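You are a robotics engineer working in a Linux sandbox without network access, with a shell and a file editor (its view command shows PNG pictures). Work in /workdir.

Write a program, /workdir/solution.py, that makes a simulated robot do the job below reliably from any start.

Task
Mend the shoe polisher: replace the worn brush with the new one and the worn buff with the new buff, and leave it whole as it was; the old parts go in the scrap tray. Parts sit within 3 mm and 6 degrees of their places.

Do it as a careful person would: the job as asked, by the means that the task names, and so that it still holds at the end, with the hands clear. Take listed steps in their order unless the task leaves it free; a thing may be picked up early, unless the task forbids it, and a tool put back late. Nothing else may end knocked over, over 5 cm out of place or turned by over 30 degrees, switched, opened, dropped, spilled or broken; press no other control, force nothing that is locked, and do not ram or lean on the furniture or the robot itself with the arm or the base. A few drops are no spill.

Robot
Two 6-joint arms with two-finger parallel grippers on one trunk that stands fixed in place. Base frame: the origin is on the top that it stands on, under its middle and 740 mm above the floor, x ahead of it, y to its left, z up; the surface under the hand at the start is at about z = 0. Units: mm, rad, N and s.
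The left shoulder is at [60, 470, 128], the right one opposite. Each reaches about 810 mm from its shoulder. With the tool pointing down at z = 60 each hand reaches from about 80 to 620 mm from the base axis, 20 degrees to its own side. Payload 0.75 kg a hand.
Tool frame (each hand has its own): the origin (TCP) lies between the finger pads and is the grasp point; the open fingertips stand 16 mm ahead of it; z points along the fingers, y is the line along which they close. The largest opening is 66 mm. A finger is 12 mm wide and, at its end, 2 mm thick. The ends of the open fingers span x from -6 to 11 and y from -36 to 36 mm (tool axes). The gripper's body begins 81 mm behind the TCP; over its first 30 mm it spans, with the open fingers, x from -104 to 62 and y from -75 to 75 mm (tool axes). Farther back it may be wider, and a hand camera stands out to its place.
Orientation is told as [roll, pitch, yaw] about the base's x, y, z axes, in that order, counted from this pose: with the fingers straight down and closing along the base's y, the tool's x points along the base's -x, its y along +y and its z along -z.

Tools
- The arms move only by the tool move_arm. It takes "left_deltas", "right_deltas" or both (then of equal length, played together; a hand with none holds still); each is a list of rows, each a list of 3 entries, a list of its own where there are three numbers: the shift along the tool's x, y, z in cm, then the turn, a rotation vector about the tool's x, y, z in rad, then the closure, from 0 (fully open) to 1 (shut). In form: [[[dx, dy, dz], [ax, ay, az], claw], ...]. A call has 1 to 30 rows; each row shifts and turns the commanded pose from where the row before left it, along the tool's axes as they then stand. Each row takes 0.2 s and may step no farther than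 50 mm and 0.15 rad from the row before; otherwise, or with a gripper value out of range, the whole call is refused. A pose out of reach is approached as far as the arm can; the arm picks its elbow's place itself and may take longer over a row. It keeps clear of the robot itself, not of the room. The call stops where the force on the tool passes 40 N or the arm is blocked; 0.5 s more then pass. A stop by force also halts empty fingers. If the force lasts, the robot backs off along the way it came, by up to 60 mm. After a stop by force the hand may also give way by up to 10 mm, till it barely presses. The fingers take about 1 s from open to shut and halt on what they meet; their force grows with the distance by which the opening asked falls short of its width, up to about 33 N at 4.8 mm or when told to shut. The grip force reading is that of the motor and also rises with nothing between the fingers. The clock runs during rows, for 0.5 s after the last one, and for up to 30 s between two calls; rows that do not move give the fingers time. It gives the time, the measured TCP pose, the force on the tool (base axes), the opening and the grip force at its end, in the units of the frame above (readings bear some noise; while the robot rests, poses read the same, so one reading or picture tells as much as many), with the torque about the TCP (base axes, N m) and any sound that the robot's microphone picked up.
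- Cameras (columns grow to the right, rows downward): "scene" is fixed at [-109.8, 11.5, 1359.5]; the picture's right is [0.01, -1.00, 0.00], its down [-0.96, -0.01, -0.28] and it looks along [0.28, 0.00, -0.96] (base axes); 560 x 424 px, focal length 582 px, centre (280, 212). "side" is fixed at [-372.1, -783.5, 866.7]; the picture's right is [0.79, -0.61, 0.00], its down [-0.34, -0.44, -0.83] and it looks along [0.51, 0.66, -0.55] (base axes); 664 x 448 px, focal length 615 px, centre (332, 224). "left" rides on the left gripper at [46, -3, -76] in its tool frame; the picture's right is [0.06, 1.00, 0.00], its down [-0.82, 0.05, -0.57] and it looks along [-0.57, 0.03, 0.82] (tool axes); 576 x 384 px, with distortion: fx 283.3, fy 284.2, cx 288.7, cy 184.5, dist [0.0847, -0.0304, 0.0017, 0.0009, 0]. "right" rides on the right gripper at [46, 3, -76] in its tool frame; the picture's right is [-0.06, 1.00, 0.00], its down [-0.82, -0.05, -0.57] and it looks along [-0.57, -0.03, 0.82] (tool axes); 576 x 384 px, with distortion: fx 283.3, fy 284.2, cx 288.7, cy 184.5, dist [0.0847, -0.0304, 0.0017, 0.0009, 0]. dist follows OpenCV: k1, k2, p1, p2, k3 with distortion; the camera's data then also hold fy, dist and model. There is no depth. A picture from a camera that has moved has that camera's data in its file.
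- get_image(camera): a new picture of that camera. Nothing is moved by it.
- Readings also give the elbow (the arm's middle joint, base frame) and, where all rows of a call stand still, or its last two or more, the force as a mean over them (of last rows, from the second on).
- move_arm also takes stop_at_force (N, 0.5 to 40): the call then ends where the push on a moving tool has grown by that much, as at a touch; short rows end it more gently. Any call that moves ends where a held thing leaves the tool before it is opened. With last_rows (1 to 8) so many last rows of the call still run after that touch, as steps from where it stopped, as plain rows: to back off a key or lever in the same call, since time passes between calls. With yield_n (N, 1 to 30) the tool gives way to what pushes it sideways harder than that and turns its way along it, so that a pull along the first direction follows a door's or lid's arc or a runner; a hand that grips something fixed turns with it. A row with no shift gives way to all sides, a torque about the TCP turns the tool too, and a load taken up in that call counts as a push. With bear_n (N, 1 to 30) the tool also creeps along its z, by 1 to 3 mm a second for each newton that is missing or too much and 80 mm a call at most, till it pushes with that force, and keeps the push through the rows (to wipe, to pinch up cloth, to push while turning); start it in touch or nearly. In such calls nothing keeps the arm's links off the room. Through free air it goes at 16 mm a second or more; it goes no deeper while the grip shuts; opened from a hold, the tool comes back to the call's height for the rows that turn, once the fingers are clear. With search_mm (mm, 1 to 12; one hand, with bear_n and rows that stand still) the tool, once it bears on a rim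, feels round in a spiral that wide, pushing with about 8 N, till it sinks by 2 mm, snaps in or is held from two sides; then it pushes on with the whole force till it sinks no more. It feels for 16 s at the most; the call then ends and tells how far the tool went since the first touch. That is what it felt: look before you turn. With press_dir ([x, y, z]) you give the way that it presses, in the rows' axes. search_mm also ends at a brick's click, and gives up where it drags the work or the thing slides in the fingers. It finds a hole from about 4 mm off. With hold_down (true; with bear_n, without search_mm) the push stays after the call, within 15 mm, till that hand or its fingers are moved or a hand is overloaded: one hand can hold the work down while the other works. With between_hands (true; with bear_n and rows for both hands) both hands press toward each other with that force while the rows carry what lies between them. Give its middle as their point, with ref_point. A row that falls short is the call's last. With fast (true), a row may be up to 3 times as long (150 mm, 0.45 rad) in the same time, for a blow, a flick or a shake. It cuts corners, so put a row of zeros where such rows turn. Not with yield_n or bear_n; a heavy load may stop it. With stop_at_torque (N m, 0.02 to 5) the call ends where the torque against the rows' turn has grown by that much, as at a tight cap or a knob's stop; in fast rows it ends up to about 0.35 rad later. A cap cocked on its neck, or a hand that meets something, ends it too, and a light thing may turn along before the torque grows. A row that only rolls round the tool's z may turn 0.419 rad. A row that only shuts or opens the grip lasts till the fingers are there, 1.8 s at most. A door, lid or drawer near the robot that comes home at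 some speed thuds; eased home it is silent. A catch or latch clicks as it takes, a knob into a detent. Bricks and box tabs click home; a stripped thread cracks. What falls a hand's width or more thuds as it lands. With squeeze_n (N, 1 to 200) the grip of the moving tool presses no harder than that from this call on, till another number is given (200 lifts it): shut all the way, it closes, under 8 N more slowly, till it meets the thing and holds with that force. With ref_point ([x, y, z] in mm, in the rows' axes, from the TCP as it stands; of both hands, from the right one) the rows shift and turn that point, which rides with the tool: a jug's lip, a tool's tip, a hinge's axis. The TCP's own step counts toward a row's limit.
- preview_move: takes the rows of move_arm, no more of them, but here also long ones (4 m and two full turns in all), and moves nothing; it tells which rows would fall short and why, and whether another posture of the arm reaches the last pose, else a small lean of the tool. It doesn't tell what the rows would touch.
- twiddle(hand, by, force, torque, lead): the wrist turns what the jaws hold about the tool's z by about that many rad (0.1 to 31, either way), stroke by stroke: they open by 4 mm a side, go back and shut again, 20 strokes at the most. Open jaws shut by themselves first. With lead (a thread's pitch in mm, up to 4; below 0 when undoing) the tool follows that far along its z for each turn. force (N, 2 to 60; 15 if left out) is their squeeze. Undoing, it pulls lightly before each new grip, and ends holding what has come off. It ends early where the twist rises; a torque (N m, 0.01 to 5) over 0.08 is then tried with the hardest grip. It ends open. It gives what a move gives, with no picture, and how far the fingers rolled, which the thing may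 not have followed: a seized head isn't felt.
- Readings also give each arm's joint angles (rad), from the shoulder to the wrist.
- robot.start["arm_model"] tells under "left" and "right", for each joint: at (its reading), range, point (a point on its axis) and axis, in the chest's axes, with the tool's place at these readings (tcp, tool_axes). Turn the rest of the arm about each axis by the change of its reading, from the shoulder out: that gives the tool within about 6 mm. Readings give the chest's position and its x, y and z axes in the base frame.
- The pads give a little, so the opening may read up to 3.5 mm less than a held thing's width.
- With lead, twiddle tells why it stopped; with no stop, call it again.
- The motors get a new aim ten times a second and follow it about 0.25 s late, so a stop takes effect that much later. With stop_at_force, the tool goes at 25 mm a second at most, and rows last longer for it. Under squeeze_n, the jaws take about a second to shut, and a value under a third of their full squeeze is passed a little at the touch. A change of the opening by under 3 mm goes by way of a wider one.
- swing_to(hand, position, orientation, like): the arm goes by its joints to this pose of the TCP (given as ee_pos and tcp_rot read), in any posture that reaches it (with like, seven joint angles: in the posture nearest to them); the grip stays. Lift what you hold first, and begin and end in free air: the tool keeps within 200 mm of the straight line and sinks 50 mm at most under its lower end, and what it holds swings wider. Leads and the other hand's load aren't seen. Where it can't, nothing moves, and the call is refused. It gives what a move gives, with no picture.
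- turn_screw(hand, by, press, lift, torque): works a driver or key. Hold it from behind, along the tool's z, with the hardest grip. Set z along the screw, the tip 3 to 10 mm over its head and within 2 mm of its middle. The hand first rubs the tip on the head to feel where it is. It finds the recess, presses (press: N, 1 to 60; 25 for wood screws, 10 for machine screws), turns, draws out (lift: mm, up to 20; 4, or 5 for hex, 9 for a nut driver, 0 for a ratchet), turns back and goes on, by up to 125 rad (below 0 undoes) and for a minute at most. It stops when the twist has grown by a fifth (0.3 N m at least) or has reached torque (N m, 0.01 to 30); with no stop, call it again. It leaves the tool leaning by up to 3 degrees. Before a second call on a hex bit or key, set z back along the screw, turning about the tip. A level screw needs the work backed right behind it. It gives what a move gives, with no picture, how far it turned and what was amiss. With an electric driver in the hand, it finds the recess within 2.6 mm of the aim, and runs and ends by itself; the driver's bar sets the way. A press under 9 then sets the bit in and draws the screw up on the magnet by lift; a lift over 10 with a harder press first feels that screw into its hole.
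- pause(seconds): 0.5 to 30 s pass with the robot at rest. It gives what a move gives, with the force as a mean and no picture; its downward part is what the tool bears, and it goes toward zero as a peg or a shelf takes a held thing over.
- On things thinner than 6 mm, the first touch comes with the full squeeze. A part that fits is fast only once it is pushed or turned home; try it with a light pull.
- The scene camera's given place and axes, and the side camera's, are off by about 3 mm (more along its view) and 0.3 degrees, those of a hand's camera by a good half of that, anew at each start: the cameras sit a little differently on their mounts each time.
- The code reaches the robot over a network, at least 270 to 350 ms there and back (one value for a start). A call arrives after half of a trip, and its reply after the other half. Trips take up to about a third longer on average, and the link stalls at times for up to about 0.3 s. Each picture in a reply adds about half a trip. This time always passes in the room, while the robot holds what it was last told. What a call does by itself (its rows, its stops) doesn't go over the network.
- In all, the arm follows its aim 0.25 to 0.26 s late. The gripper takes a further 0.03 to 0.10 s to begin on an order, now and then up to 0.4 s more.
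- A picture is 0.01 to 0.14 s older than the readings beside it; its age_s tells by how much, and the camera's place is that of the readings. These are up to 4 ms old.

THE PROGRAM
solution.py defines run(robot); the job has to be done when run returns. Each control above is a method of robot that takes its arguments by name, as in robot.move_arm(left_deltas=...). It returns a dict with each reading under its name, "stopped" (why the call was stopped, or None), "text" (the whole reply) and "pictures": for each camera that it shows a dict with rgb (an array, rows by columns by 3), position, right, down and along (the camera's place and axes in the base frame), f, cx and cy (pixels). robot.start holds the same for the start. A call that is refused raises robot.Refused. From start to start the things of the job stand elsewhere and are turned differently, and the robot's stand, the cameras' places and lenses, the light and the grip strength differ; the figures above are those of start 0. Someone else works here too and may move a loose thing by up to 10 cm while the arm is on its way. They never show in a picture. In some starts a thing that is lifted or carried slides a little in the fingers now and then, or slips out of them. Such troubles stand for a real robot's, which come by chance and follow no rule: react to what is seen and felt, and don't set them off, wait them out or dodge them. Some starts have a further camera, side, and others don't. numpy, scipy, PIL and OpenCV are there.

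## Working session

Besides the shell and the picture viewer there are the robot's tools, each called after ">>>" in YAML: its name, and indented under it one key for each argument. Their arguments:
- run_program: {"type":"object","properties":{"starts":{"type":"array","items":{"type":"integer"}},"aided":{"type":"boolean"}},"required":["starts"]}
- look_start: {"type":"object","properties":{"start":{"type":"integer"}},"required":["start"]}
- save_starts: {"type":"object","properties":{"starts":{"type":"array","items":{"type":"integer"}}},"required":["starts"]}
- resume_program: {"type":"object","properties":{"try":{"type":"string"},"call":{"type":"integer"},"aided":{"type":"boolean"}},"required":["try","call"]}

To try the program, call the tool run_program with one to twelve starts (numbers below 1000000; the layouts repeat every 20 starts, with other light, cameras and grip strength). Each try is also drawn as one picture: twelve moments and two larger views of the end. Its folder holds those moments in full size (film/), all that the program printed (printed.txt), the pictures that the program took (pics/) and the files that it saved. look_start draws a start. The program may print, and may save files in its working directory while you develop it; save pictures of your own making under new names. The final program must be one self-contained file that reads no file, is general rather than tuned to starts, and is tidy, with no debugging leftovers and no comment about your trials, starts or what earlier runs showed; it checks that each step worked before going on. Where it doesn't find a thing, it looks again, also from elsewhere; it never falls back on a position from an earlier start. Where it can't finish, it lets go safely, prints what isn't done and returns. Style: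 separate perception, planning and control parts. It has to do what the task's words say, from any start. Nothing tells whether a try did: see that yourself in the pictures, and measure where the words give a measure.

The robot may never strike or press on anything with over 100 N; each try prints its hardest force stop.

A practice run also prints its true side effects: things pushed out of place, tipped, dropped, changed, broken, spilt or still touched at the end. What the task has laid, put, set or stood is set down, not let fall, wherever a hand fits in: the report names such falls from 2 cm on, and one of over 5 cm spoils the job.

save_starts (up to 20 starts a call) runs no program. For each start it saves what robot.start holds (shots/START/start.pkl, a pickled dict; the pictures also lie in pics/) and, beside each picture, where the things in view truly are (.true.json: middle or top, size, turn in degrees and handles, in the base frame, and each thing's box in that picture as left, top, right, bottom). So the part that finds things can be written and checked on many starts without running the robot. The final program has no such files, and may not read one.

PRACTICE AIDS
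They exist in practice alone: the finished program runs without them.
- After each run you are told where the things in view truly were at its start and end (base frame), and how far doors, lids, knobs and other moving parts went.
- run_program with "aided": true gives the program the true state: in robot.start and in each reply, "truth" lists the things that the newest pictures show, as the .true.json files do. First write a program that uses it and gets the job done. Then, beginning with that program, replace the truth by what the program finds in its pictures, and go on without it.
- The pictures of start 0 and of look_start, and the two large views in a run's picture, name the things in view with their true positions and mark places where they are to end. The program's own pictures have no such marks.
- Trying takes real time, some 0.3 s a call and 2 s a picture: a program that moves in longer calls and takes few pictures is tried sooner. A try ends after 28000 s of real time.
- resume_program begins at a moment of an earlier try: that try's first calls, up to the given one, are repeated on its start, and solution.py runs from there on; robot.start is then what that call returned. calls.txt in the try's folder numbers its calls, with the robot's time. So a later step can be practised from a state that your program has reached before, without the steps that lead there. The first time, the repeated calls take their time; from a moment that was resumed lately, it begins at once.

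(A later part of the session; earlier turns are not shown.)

View /workdir/runs/030_start47/film.png

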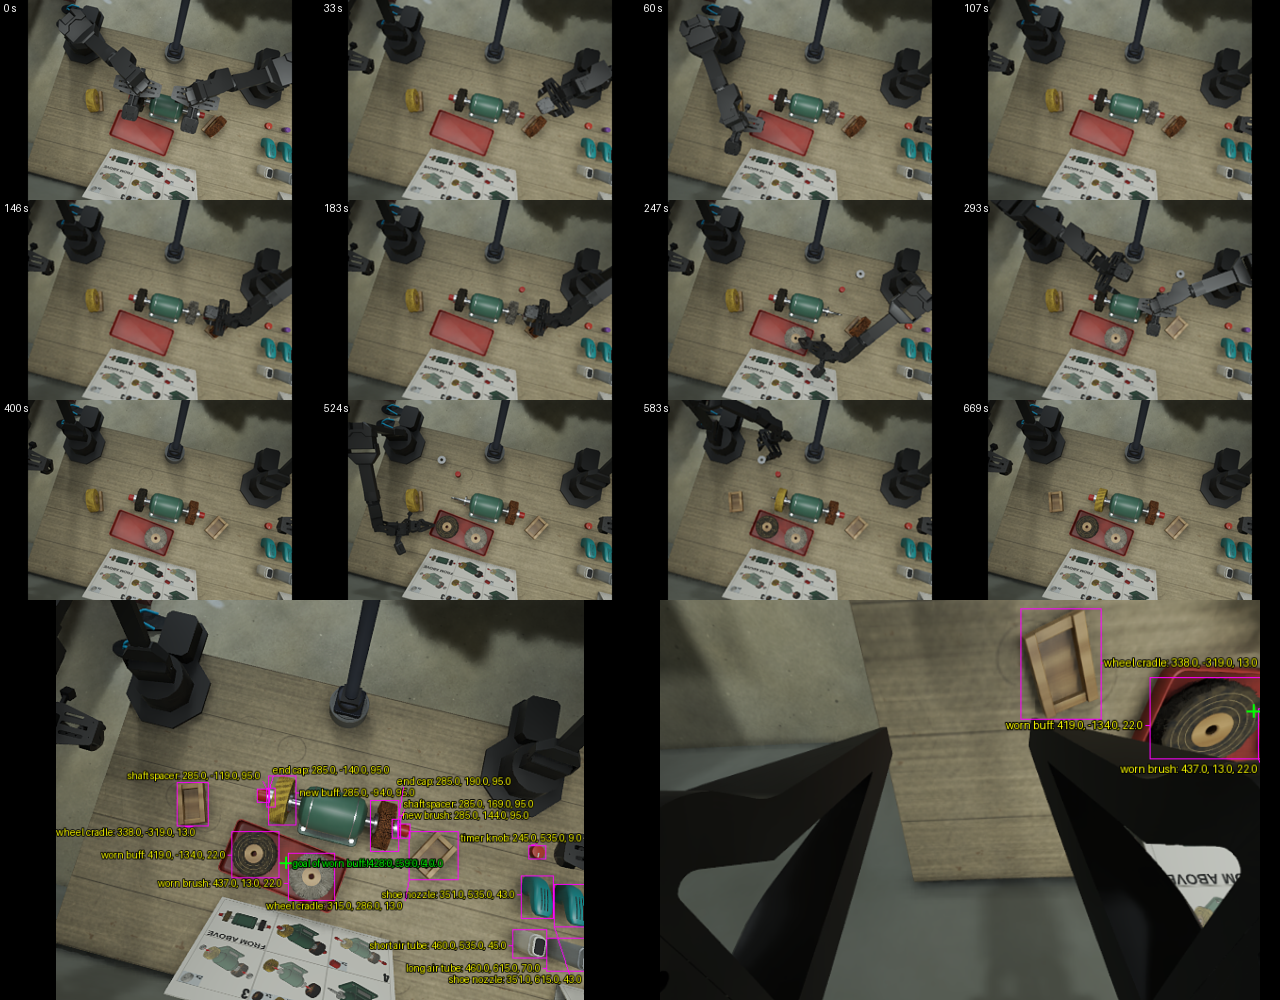

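>>> run_program:
  starts: [50,51,52,53,54,55,56,57,58,59]
  aided: false

```text
start 50: the program ran to its end; ended at 713 s after 311 calls; force stops 0; side effects: none; picture: runs/031_start50/film.png
truly, at the start (base frame, mm): new brush middle [324.0, 235.0, 63.0], turned -3.0 degrees; shaft spacer middle [285.0, 20.0, 95.0], turned 90.0 degrees; new buff middle [351.0, -415.0, 63.0], turned 34.0 degrees; shaft spacer middle [285.0, -270.0, 95.0], turned -90.0 degrees; end cap middle [285.0, 40.0, 95.0], turned 90.0 degrees; end cap middle [285.0, -290.0, 95.0], turned 90.0 degrees; worn brush middle [285.0, -6.0, 95.0], turned 90.0 degrees; worn buff middle [285.0, -244.0, 95.0], turned -90.0 degrees; scrap tray top [339.0, 28.0, 4.0], turned -19.0 degrees; scrap tray middle [339.0, 28.0, 15.0], turned -19.0 degrees; wheel cradle middle [324.0, 235.0, 13.0], turned -93.0 degrees; wheel cradle middle [351.0, -415.0, 13.0], turned -56.0 degrees; leaflet middle [622.0, -116.0, 133.0], turned -91.0 degrees; shoe nozzle middle [351.0, 385.0, 43.0], turned -90.0 degrees; timer knob middle [245.0, 385.0, 9.0], turned -90.0 degrees; short air tube middle [460.0, 385.0, 45.0], turned -90.0 degrees
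truly, at the end (base frame, mm): new brush middle [285.0, -6.0, 95.0], turned -179.0 degrees; shaft spacer middle [285.0, 19.0, 95.0], turned 1.0 degrees; new buff middle [285.0, -244.0, 95.0], turned -180.0 degrees; shaft spacer middle [285.0, -269.0, 95.0], turned 180.0 degrees; end cap middle [285.0, 40.0, 95.0], turned 180.0 degrees; end cap middle [285.0, -290.0, 95.0], turned 0.0 degrees; worn brush middle [270.0, 54.0, 22.0], turned 158.0 degrees; worn buff middle [396.0, 13.0, 22.0], turned 116.0 degrees; scrap tray top [340.0, 29.0, 4.0], turned -18.0 degrees; shoe nozzle middle [351.0, 465.0, 43.0], turned -90.0 degrees; shoe nozzle middle [351.0, 385.0, 43.0], turned -90.0 degrees; scent cartridge middle [245.0, 465.0, 20.0], turned -90.0 degrees; long air tube middle [460.0, 465.0, 70.0], turned -90.0 degrees; wheel cradle middle [351.0, -415.0, 13.0], turned -56.0 degrees; timer knob middle [245.0, 385.0, 9.0], turned -90.0 degrees; short air tube middle [460.0, 385.0, 45.0], turned -90.0 degrees
Trying again: the buff spacer slipped out of the fingers.

start 51: the program ran to its end; ended at 685 s after 322 calls; force stops 0; side effects: none; picture: runs/031_start51/film.png
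truly, at the start (base frame, mm): new brush middle [191.0, 312.0, 63.0], turned -34.0 degrees; shaft spacer middle [185.0, 170.0, 95.0], turned 90.0 degrees; new buff middle [215.0, -196.0, 63.0], turned -1.0 degrees; shaft spacer middle [185.0, -120.0, 95.0], turned -90.0 degrees; end cap middle [185.0, 190.0, 95.0], turned 90.0 degrees; end cap middle [185.0, -140.0, 95.0], turned 90.0 degrees; worn brush middle [185.0, 144.0, 95.0], turned 90.0 degrees; worn buff middle [185.0, -94.0, 95.0], turned -90.0 degrees; scrap tray top [329.0, 73.0, 4.0], turned 82.0 degrees; wheel cradle middle [191.0, 312.0, 13.0], turned -124.0 degrees; leaflet middle [541.0, 103.0, 133.0], turned -90.0 degrees; scrap tray middle [329.0, 73.0, 15.0], turned 82.0 degrees; short air tube middle [360.0, 535.0, 45.0], turned -90.0 degrees; shoe nozzle middle [251.0, 535.0, 43.0], turned -90.0 degrees; long air tube middle [360.0, 615.0, 70.0], turned -90.0 degrees; wheel cradle middle [215.0, -196.0, 13.0], turned -91.0 degrees
truly, at the end (base frame, mm): new brush middle [185.0, 144.0, 95.0], turned 180.0 degrees; shaft spacer middle [185.0, 169.0, 95.0], turned 0.0 degrees; new buff middle [185.0, -94.0, 95.0], turned -180.0 degrees; shaft spacer middle [185.0, -119.0, 95.0], turned -180.0 degrees; end cap middle [185.0, 190.0, 95.0], turned 0.0 degrees; end cap middle [185.0, -140.0, 95.0], turned 0.0 degrees; worn brush middle [339.0, 139.0, 22.0], turned 84.0 degrees; worn buff middle [319.0, 3.0, 22.0], turned 81.0 degrees; scrap tray top [329.0, 73.0, 4.0], turned 82.0 degrees; shoe nozzle middle [251.0, 535.0, 43.0], turned -90.0 degrees; short air tube middle [360.0, 535.0, 45.0], turned -90.0 degrees; long air tube middle [360.0, 615.0, 70.0], turned -90.0 degrees; shoe nozzle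 middle [251.0, 615.0, 43.0], turned -90.0 degrees; wheel cradle middle [191.0, 312.0, 13.0], turned -124.0 degrees; timer knob middle [145.0, 535.0, 9.0], turned -90.0 degrees; wheel cradle middle [214.0, -230.0, 13.0], turned -93.0 degrees

start 52: the program ran to its end; ended at 687 s after 306 calls; force stops 0; side effects: none; picture: runs/031_start52/film.png
truly, at the start (base frame, mm): new brush middle [468.0, 196.0, 63.0], turned -25.0 degrees; shaft spacer middle [285.0, 20.0, 95.0], turned 90.0 degrees; new buff middle [332.0, -442.0, 63.0], turned 25.0 degrees; shaft spacer middle [285.0, -270.0, 95.0], turned -90.0 degrees; end cap middle [285.0, 40.0, 95.0], turned 90.0 degrees; end cap middle [285.0, -290.0, 95.0], turned 90.0 degrees; worn brush middle [285.0, -6.0, 95.0], turned 90.0 degrees; worn buff middle [285.0, -244.0, 95.0], turned -90.0 degrees; scrap tray top [455.0, -125.0, 4.0], turned -90.0 degrees; long air tube middle [460.0, 465.0, 70.0], turned -90.0 degrees; shoe nozzle middle [351.0, 465.0, 43.0], turned -90.0 degrees; shoe nozzle middle [351.0, 385.0, 43.0], turned -90.0 degrees; short air tube middle [460.0, 385.0, 45.0], turned -90.0 degrees; scent cartridge middle [245.0, 465.0, 20.0], turned -90.0 degrees; timer knob middle [245.0, 385.0, 9.0], turned -90.0 degrees; scrap tray middle [455.0, -125.0, 15.0], turned -90.0 degrees
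truly, at the end (base frame, mm): new brush middle [285.0, -6.0, 95.0], turned 0.0 degrees; shaft spacer middle [285.0, 19.0, 95.0], turned 0.0 degrees; new buff middle [285.0, -244.0, 95.0], turned 180.0 degrees; shaft spacer middle [285.0, -269.0, 95.0], turned 0.0 degrees; end cap middle [285.0, 40.0, 95.0], turned 0.0 degrees; end cap middle [285.0, -290.0, 95.0], turned 0.0 degrees; worn brush middle [459.0, -54.0, 22.0], turned 73.0 degrees; worn buff middle [453.0, -193.0, 22.0], turned 88.0 degrees; scrap tray top [455.0, -125.0, 4.0], turned -90.0 degrees; shoe nozzle middle [351.0, 465.0, 43.0], turned -90.0 degrees; shoe nozzle middle [351.0, 385.0, 43.0], turned -90.0 degrees; scent cartridge middle [245.0, 465.0, 20.0], turned -90.0 degrees; long air tube middle [460.0, 465.0, 70.0], turned -90.0 degrees; wheel cradle middle [332.0, -442.0, 13.0], turned -65.0 degrees; timer knob middle [245.0, 385.0, 9.0], turned -90.0 degrees; short air tube middle [460.0, 385.0, 45.0], turned -90.0 degrees
Trying again: the buff spacer slipped out of the fingers.

start 53: the program ran to its end; ended at 643 s after 288 calls; force stops 0; side effects: none; picture: runs/031_start53/film.png
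truly, at the start (base frame, mm): new brush middle [262.0, 226.0, 63.0], turned 19.0 degrees; shaft spacer middle [235.0, 70.0, 95.0], turned 90.0 degrees; new buff middle [322.0, -363.0, 63.0], turned 38.0 degrees; shaft spacer middle [235.0, -220.0, 95.0], turned -90.0 degrees; end cap middle [235.0, 90.0, 95.0], turned 90.0 degrees; end cap middle [235.0, -240.0, 95.0], turned 90.0 degrees; worn brush middle [235.0, 44.0, 95.0], turned 90.0 degrees; worn buff middle [235.0, -194.0, 95.0], turned -90.0 degrees; scrap tray top [405.0, -75.0, 4.0], turned -90.0 degrees; wheel cradle middle [262.0, 226.0, 13.0], turned -71.0 degrees; wheel cradle middle [322.0, -363.0, 13.0], turned -52.0 degrees; scrap tray middle [405.0, -75.0, 15.0], turned -90.0 degrees; leaflet middle [591.0, -128.0, 133.0], turned -91.0 degrees; shoe nozzle middle [301.0, 435.0, 43.0], turned -90.0 degrees
truly, at the end (base frame, mm): new brush middle [235.0, 44.0, 95.0], turned 0.0 degrees; shaft spacer middle [235.0, 69.0, 95.0], turned -180.0 degrees; new buff middle [235.0, -194.0, 95.0], turned 180.0 degrees; shaft spacer middle [235.0, -219.0, 95.0], turned 0.0 degrees; end cap middle [235.0, 90.0, 95.0], turned 180.0 degrees; end cap middle [235.0, -240.0, 95.0], turned 2.0 degrees; worn brush middle [405.0, -4.0, 22.0], turned 92.0 degrees; worn buff middle [408.0, -142.0, 22.0], turned 90.0 degrees; scrap tray top [405.0, -75.0, 4.0], turned -90.0 degrees; shoe nozzle middle [301.0, 435.0, 43.0], turned -90.0 degrees; shoe nozzle middle [301.0, 515.0, 43.0], turned -90.0 degrees; long air tube middle [410.0, 515.0, 70.0], turned -90.0 degrees; short air tube middle [410.0, 435.0, 45.0], turned -90.0 degrees; wheel cradle middle [322.0, -363.0, 13.0], turned -52.0 degrees; scent cartridge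 middle [195.0, 515.0, 20.0], turned -90.0 degrees; timer knob middle [195.0, 435.0, 9.0], turned -90.0 degrees

start 54: the program ran to its end; ended at 655 s after 307 calls; force stops 0; side effects: none; picture: runs/031_start54/film.png
truly, at the start (base frame, mm): new brush middle [398.0, 375.0, 63.0], turned -35.0 degrees; shaft spacer middle [285.0, 170.0, 95.0], turned 90.0 degrees; new buff middle [323.0, -285.0, 63.0], turned -7.0 degrees; shaft spacer middle [285.0, -120.0, 95.0], turned -90.0 degrees; end cap middle [285.0, 190.0, 95.0], turned 90.0 degrees; end cap middle [285.0, -140.0, 95.0], turned 90.0 degrees; worn brush middle [285.0, 144.0, 95.0], turned 90.0 degrees; worn buff middle [285.0, -94.0, 95.0], turned -90.0 degrees; scrap tray top [425.0, 75.0, 4.0], turned 97.0 degrees; wheel cradle middle [398.0, 375.0, 13.0], turned -125.0 degrees; scrap tray middle [425.0, 75.0, 15.0], turned 97.0 degrees; wheel cradle middle [323.0, -285.0, 13.0], turned -97.0 degrees; shoe nozzle middle [351.0, 535.0, 43.0], turned -90.0 degrees; timer knob middle [245.0, 535.0, 9.0], turned -90.0 degrees; short air tube middle [460.0, 535.0, 45.0], turned -90.0 degrees; leaflet middle [638.0, 54.0, 133.0], turned -88.0 degrees
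truly, at the end (base frame, mm): new brush middle [285.0, 144.0, 95.0], turned -180.0 degrees; shaft spacer middle [285.0, 169.0, 95.0], turned 180.0 degrees; new buff middle [285.0, -94.0, 95.0], turned -180.0 degrees; shaft spacer middle [285.0, -119.0, 95.0], turned 0.0 degrees; end cap middle [285.0, 190.0, 95.0], turned 0.0 degrees; end cap middle [285.0, -140.0, 95.0], turned 0.0 degrees; worn brush middle [417.0, 135.0, 22.0], turned 98.0 degrees; worn buff middle [434.0, 3.0, 22.0], turned 97.0 degrees; scrap tray top [425.0, 75.0, 4.0], turned 97.0 degrees; shoe nozzle middle [351.0, 535.0, 43.0], turned -90.0 degrees; timer knob middle [245.0, 535.0, 9.0], turned -90.0 degrees; shoe nozzle middle [351.0, 615.0, 43.0], turned -90.0 degrees; wheel cradle middle [398.0, 375.0, 13.0], turned -125.0 degrees; short air tube middle [460.0, 535.0, 45.0], turned -90.0 degrees; wheel cradle middle [323.0, -285.0, 13.0], turned -97.0 degrees; scent cartridge middle [245.0, 615.0, 20.0], turned -90.0 degrees
Trying again: the brush spacer slipped out of the fingers.

start 55: the program ran to its end; ended at 700 s after 320 calls; force stops 0; side effects: none; picture: runs/031_start55/film.png
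truly, at the start (base frame, mm): new brush middle [363.0, 271.0, 63.0], turned -9.0 degrees; shaft spacer middle [285.0, 120.0, 95.0], turned 90.0 degrees; new buff middle [279.0, -252.0, 63.0], turned 15.0 degrees; shaft spacer middle [285.0, -170.0, 95.0], turned -90.0 degrees; end cap middle [285.0, 140.0, 95.0], turned 90.0 degrees; end cap middle [285.0, -190.0, 95.0], turned 90.0 degrees; worn brush middle [285.0, 94.0, 95.0], turned 90.0 degrees; worn buff middle [285.0, -144.0, 95.0], turned -90.0 degrees; scrap tray top [433.0, 54.0, 4.0], turned -83.0 degrees; wheel cradle middle [279.0, -252.0, 13.0], turned -75.0 degrees; wheel cradle middle [363.0, 271.0, 13.0], turned -99.0 degrees; scrap tray middle [433.0, 54.0, 15.0], turned -83.0 degrees; leaflet middle [632.0, -6.0, 133.0], turned -91.0 degrees; shoe nozzle middle [351.0, 485.0, 43.0], turned -90.0 degrees
truly, at the end (base frame, mm): new brush middle [285.0, 94.0, 95.0], turned 0.0 degrees; shaft spacer middle [285.0, 120.0, 95.0], turned 180.0 degrees; new buff middle [285.0, -144.0, 95.0], turned 180.0 degrees; shaft spacer middle [285.0, -169.0, 95.0], turned 0.0 degrees; end cap middle [285.0, 140.0, 95.0], turned 180.0 degrees; end cap middle [285.0, -190.0, 95.0], turned 0.0 degrees; worn brush middle [443.0, -2.0, 22.0], turned 97.0 degrees; worn buff middle [430.0, 110.0, 22.0], turned 98.0 degrees; scrap tray top [433.0, 54.0, 4.0], turned -83.0 degrees; shoe nozzle middle [351.0, 485.0, 43.0], turned -90.0 degrees; timer knob middle [245.0, 485.0, 9.0], turned -90.0 degrees; short air tube middle [460.0, 485.0, 45.0], turned -90.0 degrees; wheel cradle middle [281.0, -282.0, 13.0], turned -75.0 degrees; wheel cradle middle [363.0, 271.0, 13.0], turned -99.0 degrees

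start 56: the program ran to its end; ended at 698 s after 327 calls; force stops 0; side effects: none; picture: runs/031_start56/film.png
truly, at the start (base frame, mm): new brush middle [398.0, 387.0, 63.0], turned 23.0 degrees; shaft spacer middle [285.0, 170.0, 95.0], turned 90.0 degrees; new buff middle [311.0, -206.0, 63.0], turned 14.0 degrees; shaft spacer middle [285.0, -120.0, 95.0], turned -90.0 degrees; end cap middle [285.0, 190.0, 95.0], turned 90.0 degrees; end cap middle [285.0, -140.0, 95.0], turned 90.0 degrees; worn brush middle [285.0, 144.0, 95.0], turned 90.0 degrees; worn buff middle [285.0, -94.0, 95.0], turned -90.0 degrees; scrap tray top [455.0, 25.0, 4.0], turned -90.0 degrees; wheel cradle middle [311.0, -206.0, 13.0], turned -76.0 degrees; scrap tray middle [455.0, 25.0, 15.0], turned -90.0 degrees; wheel cradle middle [398.0, 387.0, 13.0], turned -67.0 degrees; leaflet middle [640.0, 27.0, 133.0], turned -92.0 degrees; shoe nozzle middle [351.0, 535.0, 43.0], turned -90.0 degrees
truly, at the end (base frame, mm): new brush middle [285.0, 144.0, 95.0], turned 0.0 degrees; shaft spacer middle [285.0, 169.0, 95.0], turned 180.0 degrees; new buff middle [285.0, -94.0, 95.0], turned 180.0 degrees; shaft spacer middle [285.0, -119.0, 95.0], turned 0.0 degrees; end cap middle [285.0, 190.0, 95.0], turned -180.0 degrees; end cap middle [285.0, -140.0, 95.0], turned 0.0 degrees; worn brush middle [457.0, 100.0, 22.0], turned 91.0 degrees; worn buff middle [459.0, -42.0, 22.0], turned 90.0 degrees; scrap tray top [455.0, 25.0, 4.0], turned -90.0 degrees; shoe nozzle middle [351.0, 535.0, 43.0], turned -90.0 degrees; shoe nozzle middle [351.0, 615.0, 43.0], turned -90.0 degrees; wheel cradle middle [398.0, 387.0, 13.0], turned -67.0 degrees;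 short air tube middle [460.0, 535.0, 45.0], turned -90.0 degrees; scent cartridge middle [245.0, 615.0, 20.0], turned -90.0 degrees; long air tube middle [460.0, 615.0, 70.0], turned -90.0 degrees; wheel cradle middle [316.0, -223.0, 13.0], turned -80.0 degrees

start 57: the program ran to its end; ended at 661 s after 298 calls; force stops 0; side effects: none; picture: runs/031_start57/film.png
truly, at the start (base frame, mm): new brush middle [501.0, 280.0, 63.0], turned -36.0 degrees; shaft spacer middle [285.0, 120.0, 95.0], turned 90.0 degrees; new buff middle [304.0, -309.0, 63.0], turned 19.0 degrees; shaft spacer middle [285.0, -170.0, 95.0], turned -90.0 degrees; end cap middle [285.0, 140.0, 95.0], turned 90.0 degrees; end cap middle [285.0, -190.0, 95.0], turned 90.0 degrees; worn brush middle [285.0, 94.0, 95.0], turned 90.0 degrees; worn buff middle [285.0, -144.0, 95.0], turned -90.0 degrees; scrap tray top [455.0, -25.0, 4.0], turned -90.0 degrees; wheel cradle middle [304.0, -309.0, 13.0], turned -71.0 degrees; scrap tray middle [455.0, -25.0, 15.0], turned -90.0 degrees; wheel cradle middle [501.0, 281.0, 13.0], turned -126.0 degrees; leaflet middle [642.0, -19.0, 133.0], turned -89.0 degrees
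truly, at the end (base frame, mm): new brush middle [285.0, 94.0, 95.0], turned 0.0 degrees; shaft spacer middle [285.0, 119.0, 95.0], turned 1.0 degrees; new buff middle [285.0, -144.0, 95.0], turned -180.0 degrees; shaft spacer middle [285.0, -169.0, 95.0], turned 0.0 degrees; end cap middle [285.0, 140.0, 95.0], turned -180.0 degrees; end cap middle [285.0, -190.0, 95.0], turned 0.0 degrees; worn brush middle [456.0, 39.0, 22.0], turned 90.0 degrees; worn buff middle [457.0, -103.0, 22.0], turned 89.0 degrees; scrap tray top [455.0, -25.0, 4.0], turned -90.0 degrees; shoe nozzle middle [351.0, 485.0, 43.0], turned -90.0 degrees; shoe nozzle middle [351.0, 565.0, 43.0], turned -90.0 degrees; timer knob middle [245.0, 485.0, 9.0], turned -90.0 degrees; scent cartridge middle [245.0, 565.0, 20.0], turned -90.0 degrees; short air tube middle [460.0, 485.0, 45.0], turned -90.0 degrees; long air tube middle [460.0, 565.0, 70.0], turned -90.0 degrees; wheel cradle middle [304.0, -309.0, 13.0], turned -71.0 degrees

start 58: the program ran to its end; ended at 675 s after 303 calls; force stops 0; side effects: none; picture: runs/031_start58/film.png
truly, at the start (base frame, mm): new brush middle [258.0, 146.0, 63.0], turned 2.0 degrees; shaft spacer middle [235.0, 70.0, 95.0], turned 90.0 degrees; new buff middle [295.0, -421.0, 63.0], turned -4.0 degrees; shaft spacer middle [235.0, -220.0, 95.0], turned -90.0 degrees; end cap middle [235.0, 90.0, 95.0], turned 90.0 degrees; end cap middle [235.0, -240.0, 95.0], turned 90.0 degrees; worn brush middle [235.0, 44.0, 95.0], turned 90.0 degrees; worn buff middle [235.0, -194.0, 95.0], turned -90.0 degrees; scrap tray top [405.0, -75.0, 4.0], turned -90.0 degrees; wheel cradle middle [258.0, 146.0, 13.0], turned -88.0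 degrees; wheel cradle middle [295.0, -421.0, 13.0], turned -94.0 degrees; scrap tray middle [405.0, -75.0, 15.0], turned -90.0 degrees; leaflet middle [587.0, -83.0, 133.0], turned -90.0 degrees; shoe nozzle middle [301.0, 435.0, 43.0], turned -90.0 degrees
truly, at the end (base frame, mm): new brush middle [235.0, 44.0, 95.0], turned -180.0 degrees; shaft spacer middle [235.0, 69.0, 95.0], turned -180.0 degrees; new buff middle [235.0, -194.0, 95.0], turned -180.0 degrees; shaft spacer middle [235.0, -220.0, 95.0], turned 180.0 degrees; end cap middle [235.0, 90.0, 95.0], turned 180.0 degrees; end cap middle [235.0, -240.0, 95.0], turned 0.0 degrees; worn brush middle [405.0, -5.0, 22.0], turned 91.0 degrees; worn buff middle [403.0, -136.0, 22.0], turned 88.0 degrees; scrap tray top [405.0, -75.0, 4.0], turned -90.0 degrees; shoe nozzle middle [301.0, 435.0, 43.0], turned -90.0 degrees; short air tube middle [410.0, 435.0, 45.0], turned -90.0 degrees; wheel cradle middle [295.0, -421.0, 13.0], turned -94.0 degrees; timer knob middle [195.0, 435.0, 9.0], turned -90.0 degrees; wheel cradle middle [257.0, 178.0, 13.0], turned -88.0 degrees

start 59: the program ran to its end; ended at 686 s after 325 calls; force stops 0; side effects: none; picture: runs/031_start59/film.png
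truly, at the start (base frame, mm): new brush middle [346.0, 265.0, 63.0], turned 37.0 degrees; shaft spacer middle [285.0, 70.0, 95.0], turned 90.0 degrees; new buff middle [307.0, -325.0, 63.0], turned 23.0 degrees; shaft spacer middle [285.0, -220.0, 95.0], turned -90.0 degrees; end cap middle [285.0, 90.0, 95.0], turned 90.0 degrees; end cap middle [285.0, -240.0, 95.0], turned 90.0 degrees; worn brush middle [285.0, 44.0, 95.0], turned 90.0 degrees; worn buff middle [285.0, -194.0, 95.0], turned -90.0 degrees; scrap tray top [430.0, 10.0, 4.0], turned 102.0 degrees; wheel cradle middle [307.0, -325.0, 13.0], turned -67.0 degrees; scrap tray middle [430.0, 10.0, 15.0], turned 102.0 degrees; wheel cradle middle [346.0, 265.0, 13.0], turned -53.0 degrees; leaflet middle [634.0, -75.0, 133.0], turned -90.0 degrees; shoe nozzle middle [351.0, 435.0, 43.0], turned -90.0 degrees
truly, at the end (base frame, mm): new brush middle [285.0, 44.0, 95.0], turned 0.0 degrees; shaft spacer middle [285.0, 69.0, 95.0], turned 0.0 degrees; new buff middle [285.0, -194.0, 95.0], turned 0.0 degrees; shaft spacer middle [285.0, -219.0, 95.0], turned 0.0 degrees; end cap middle [285.0, 90.0, 95.0], turned 180.0 degrees; end cap middle [285.0, -240.0, 95.0], turned 180.0 degrees; worn brush middle [446.0, -54.0, 22.0], turned 102.0 degrees; worn buff middle [418.0, 73.0, 22.0], turned 100.0 degrees; scrap tray top [430.0, 10.0, 4.0], turned 102.0 degrees; shoe nozzle middle [351.0, 435.0, 43.0], turned -90.0 degrees; shoe nozzle middle [351.0, 515.0, 43.0], turned -90.0 degrees; long air tube middle [460.0, 515.0, 70.0], turned -90.0 degrees; scent cartridge middle [245.0, 515.0, 20.0], turned -90.0 degrees; timer knob middle [245.0, 435.0, 9.0], turned -90.0 degrees; short air tube middle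 [460.0, 435.0, 45.0], turned -90.0 degrees; wheel cradle middle [311.0, -335.0, 13.0], turned -66.0 degrees
```

```bash
cd /workdir && for d in runs/031_*; do echo "== $d: $(cat $d/printed.txt)"; done; ls runs/031_start50; head -5 runs/031_start50/calls.txt | cut -c1-300; for s in 50 52 54; do echo == $s; grep -n -i "left the\|slip\|thud\|leaves\|lost" runs/031_start$s/calls.txt | cut -c1-300; done; grep -n "slipped" -B8 -A3 solution.py | head -80
```

```text
== runs/031_start50: Trying again: the buff spacer slipped out of the fingers.
== runs/031_start51: 
== runs/031_start52: Trying again: the buff spacer slipped out of the fingers.
== runs/031_start53: 
== runs/031_start54: Trying again: the brush spacer slipped out of the fingers.
== runs/031_start55: 
== runs/031_start56: 
== runs/031_start57: 
== runs/031_start58: 
== runs/031_start59: 
calls.txt
film
film.png
pics
printed.txt
solution.py
1 4.3 s move_arm
2 8.2 s move_arm
3 8.5 s get_image
4 15.2 s move_arm
5 15.5 s get_image
== 50
== 52
== 54
1495-        return not stopped
1496-
1497-    def _follow_load(self):
1498-        part = self.held
1499-        if part is not None:
1500-            part.pose = self.pose * self.hold
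1501-            if self.opening < 0.5 * part.kind.width:
1502-                self.held, part.lost, part.dropped = None, True, True
1503:                raise Mishap(f"the {part.name} slipped out of the fingers")
1504-
1505-    def follow(self, path, free=True, **options):
1506-        """Go through these joint angles; free says that nothing is touched on the way."""
```

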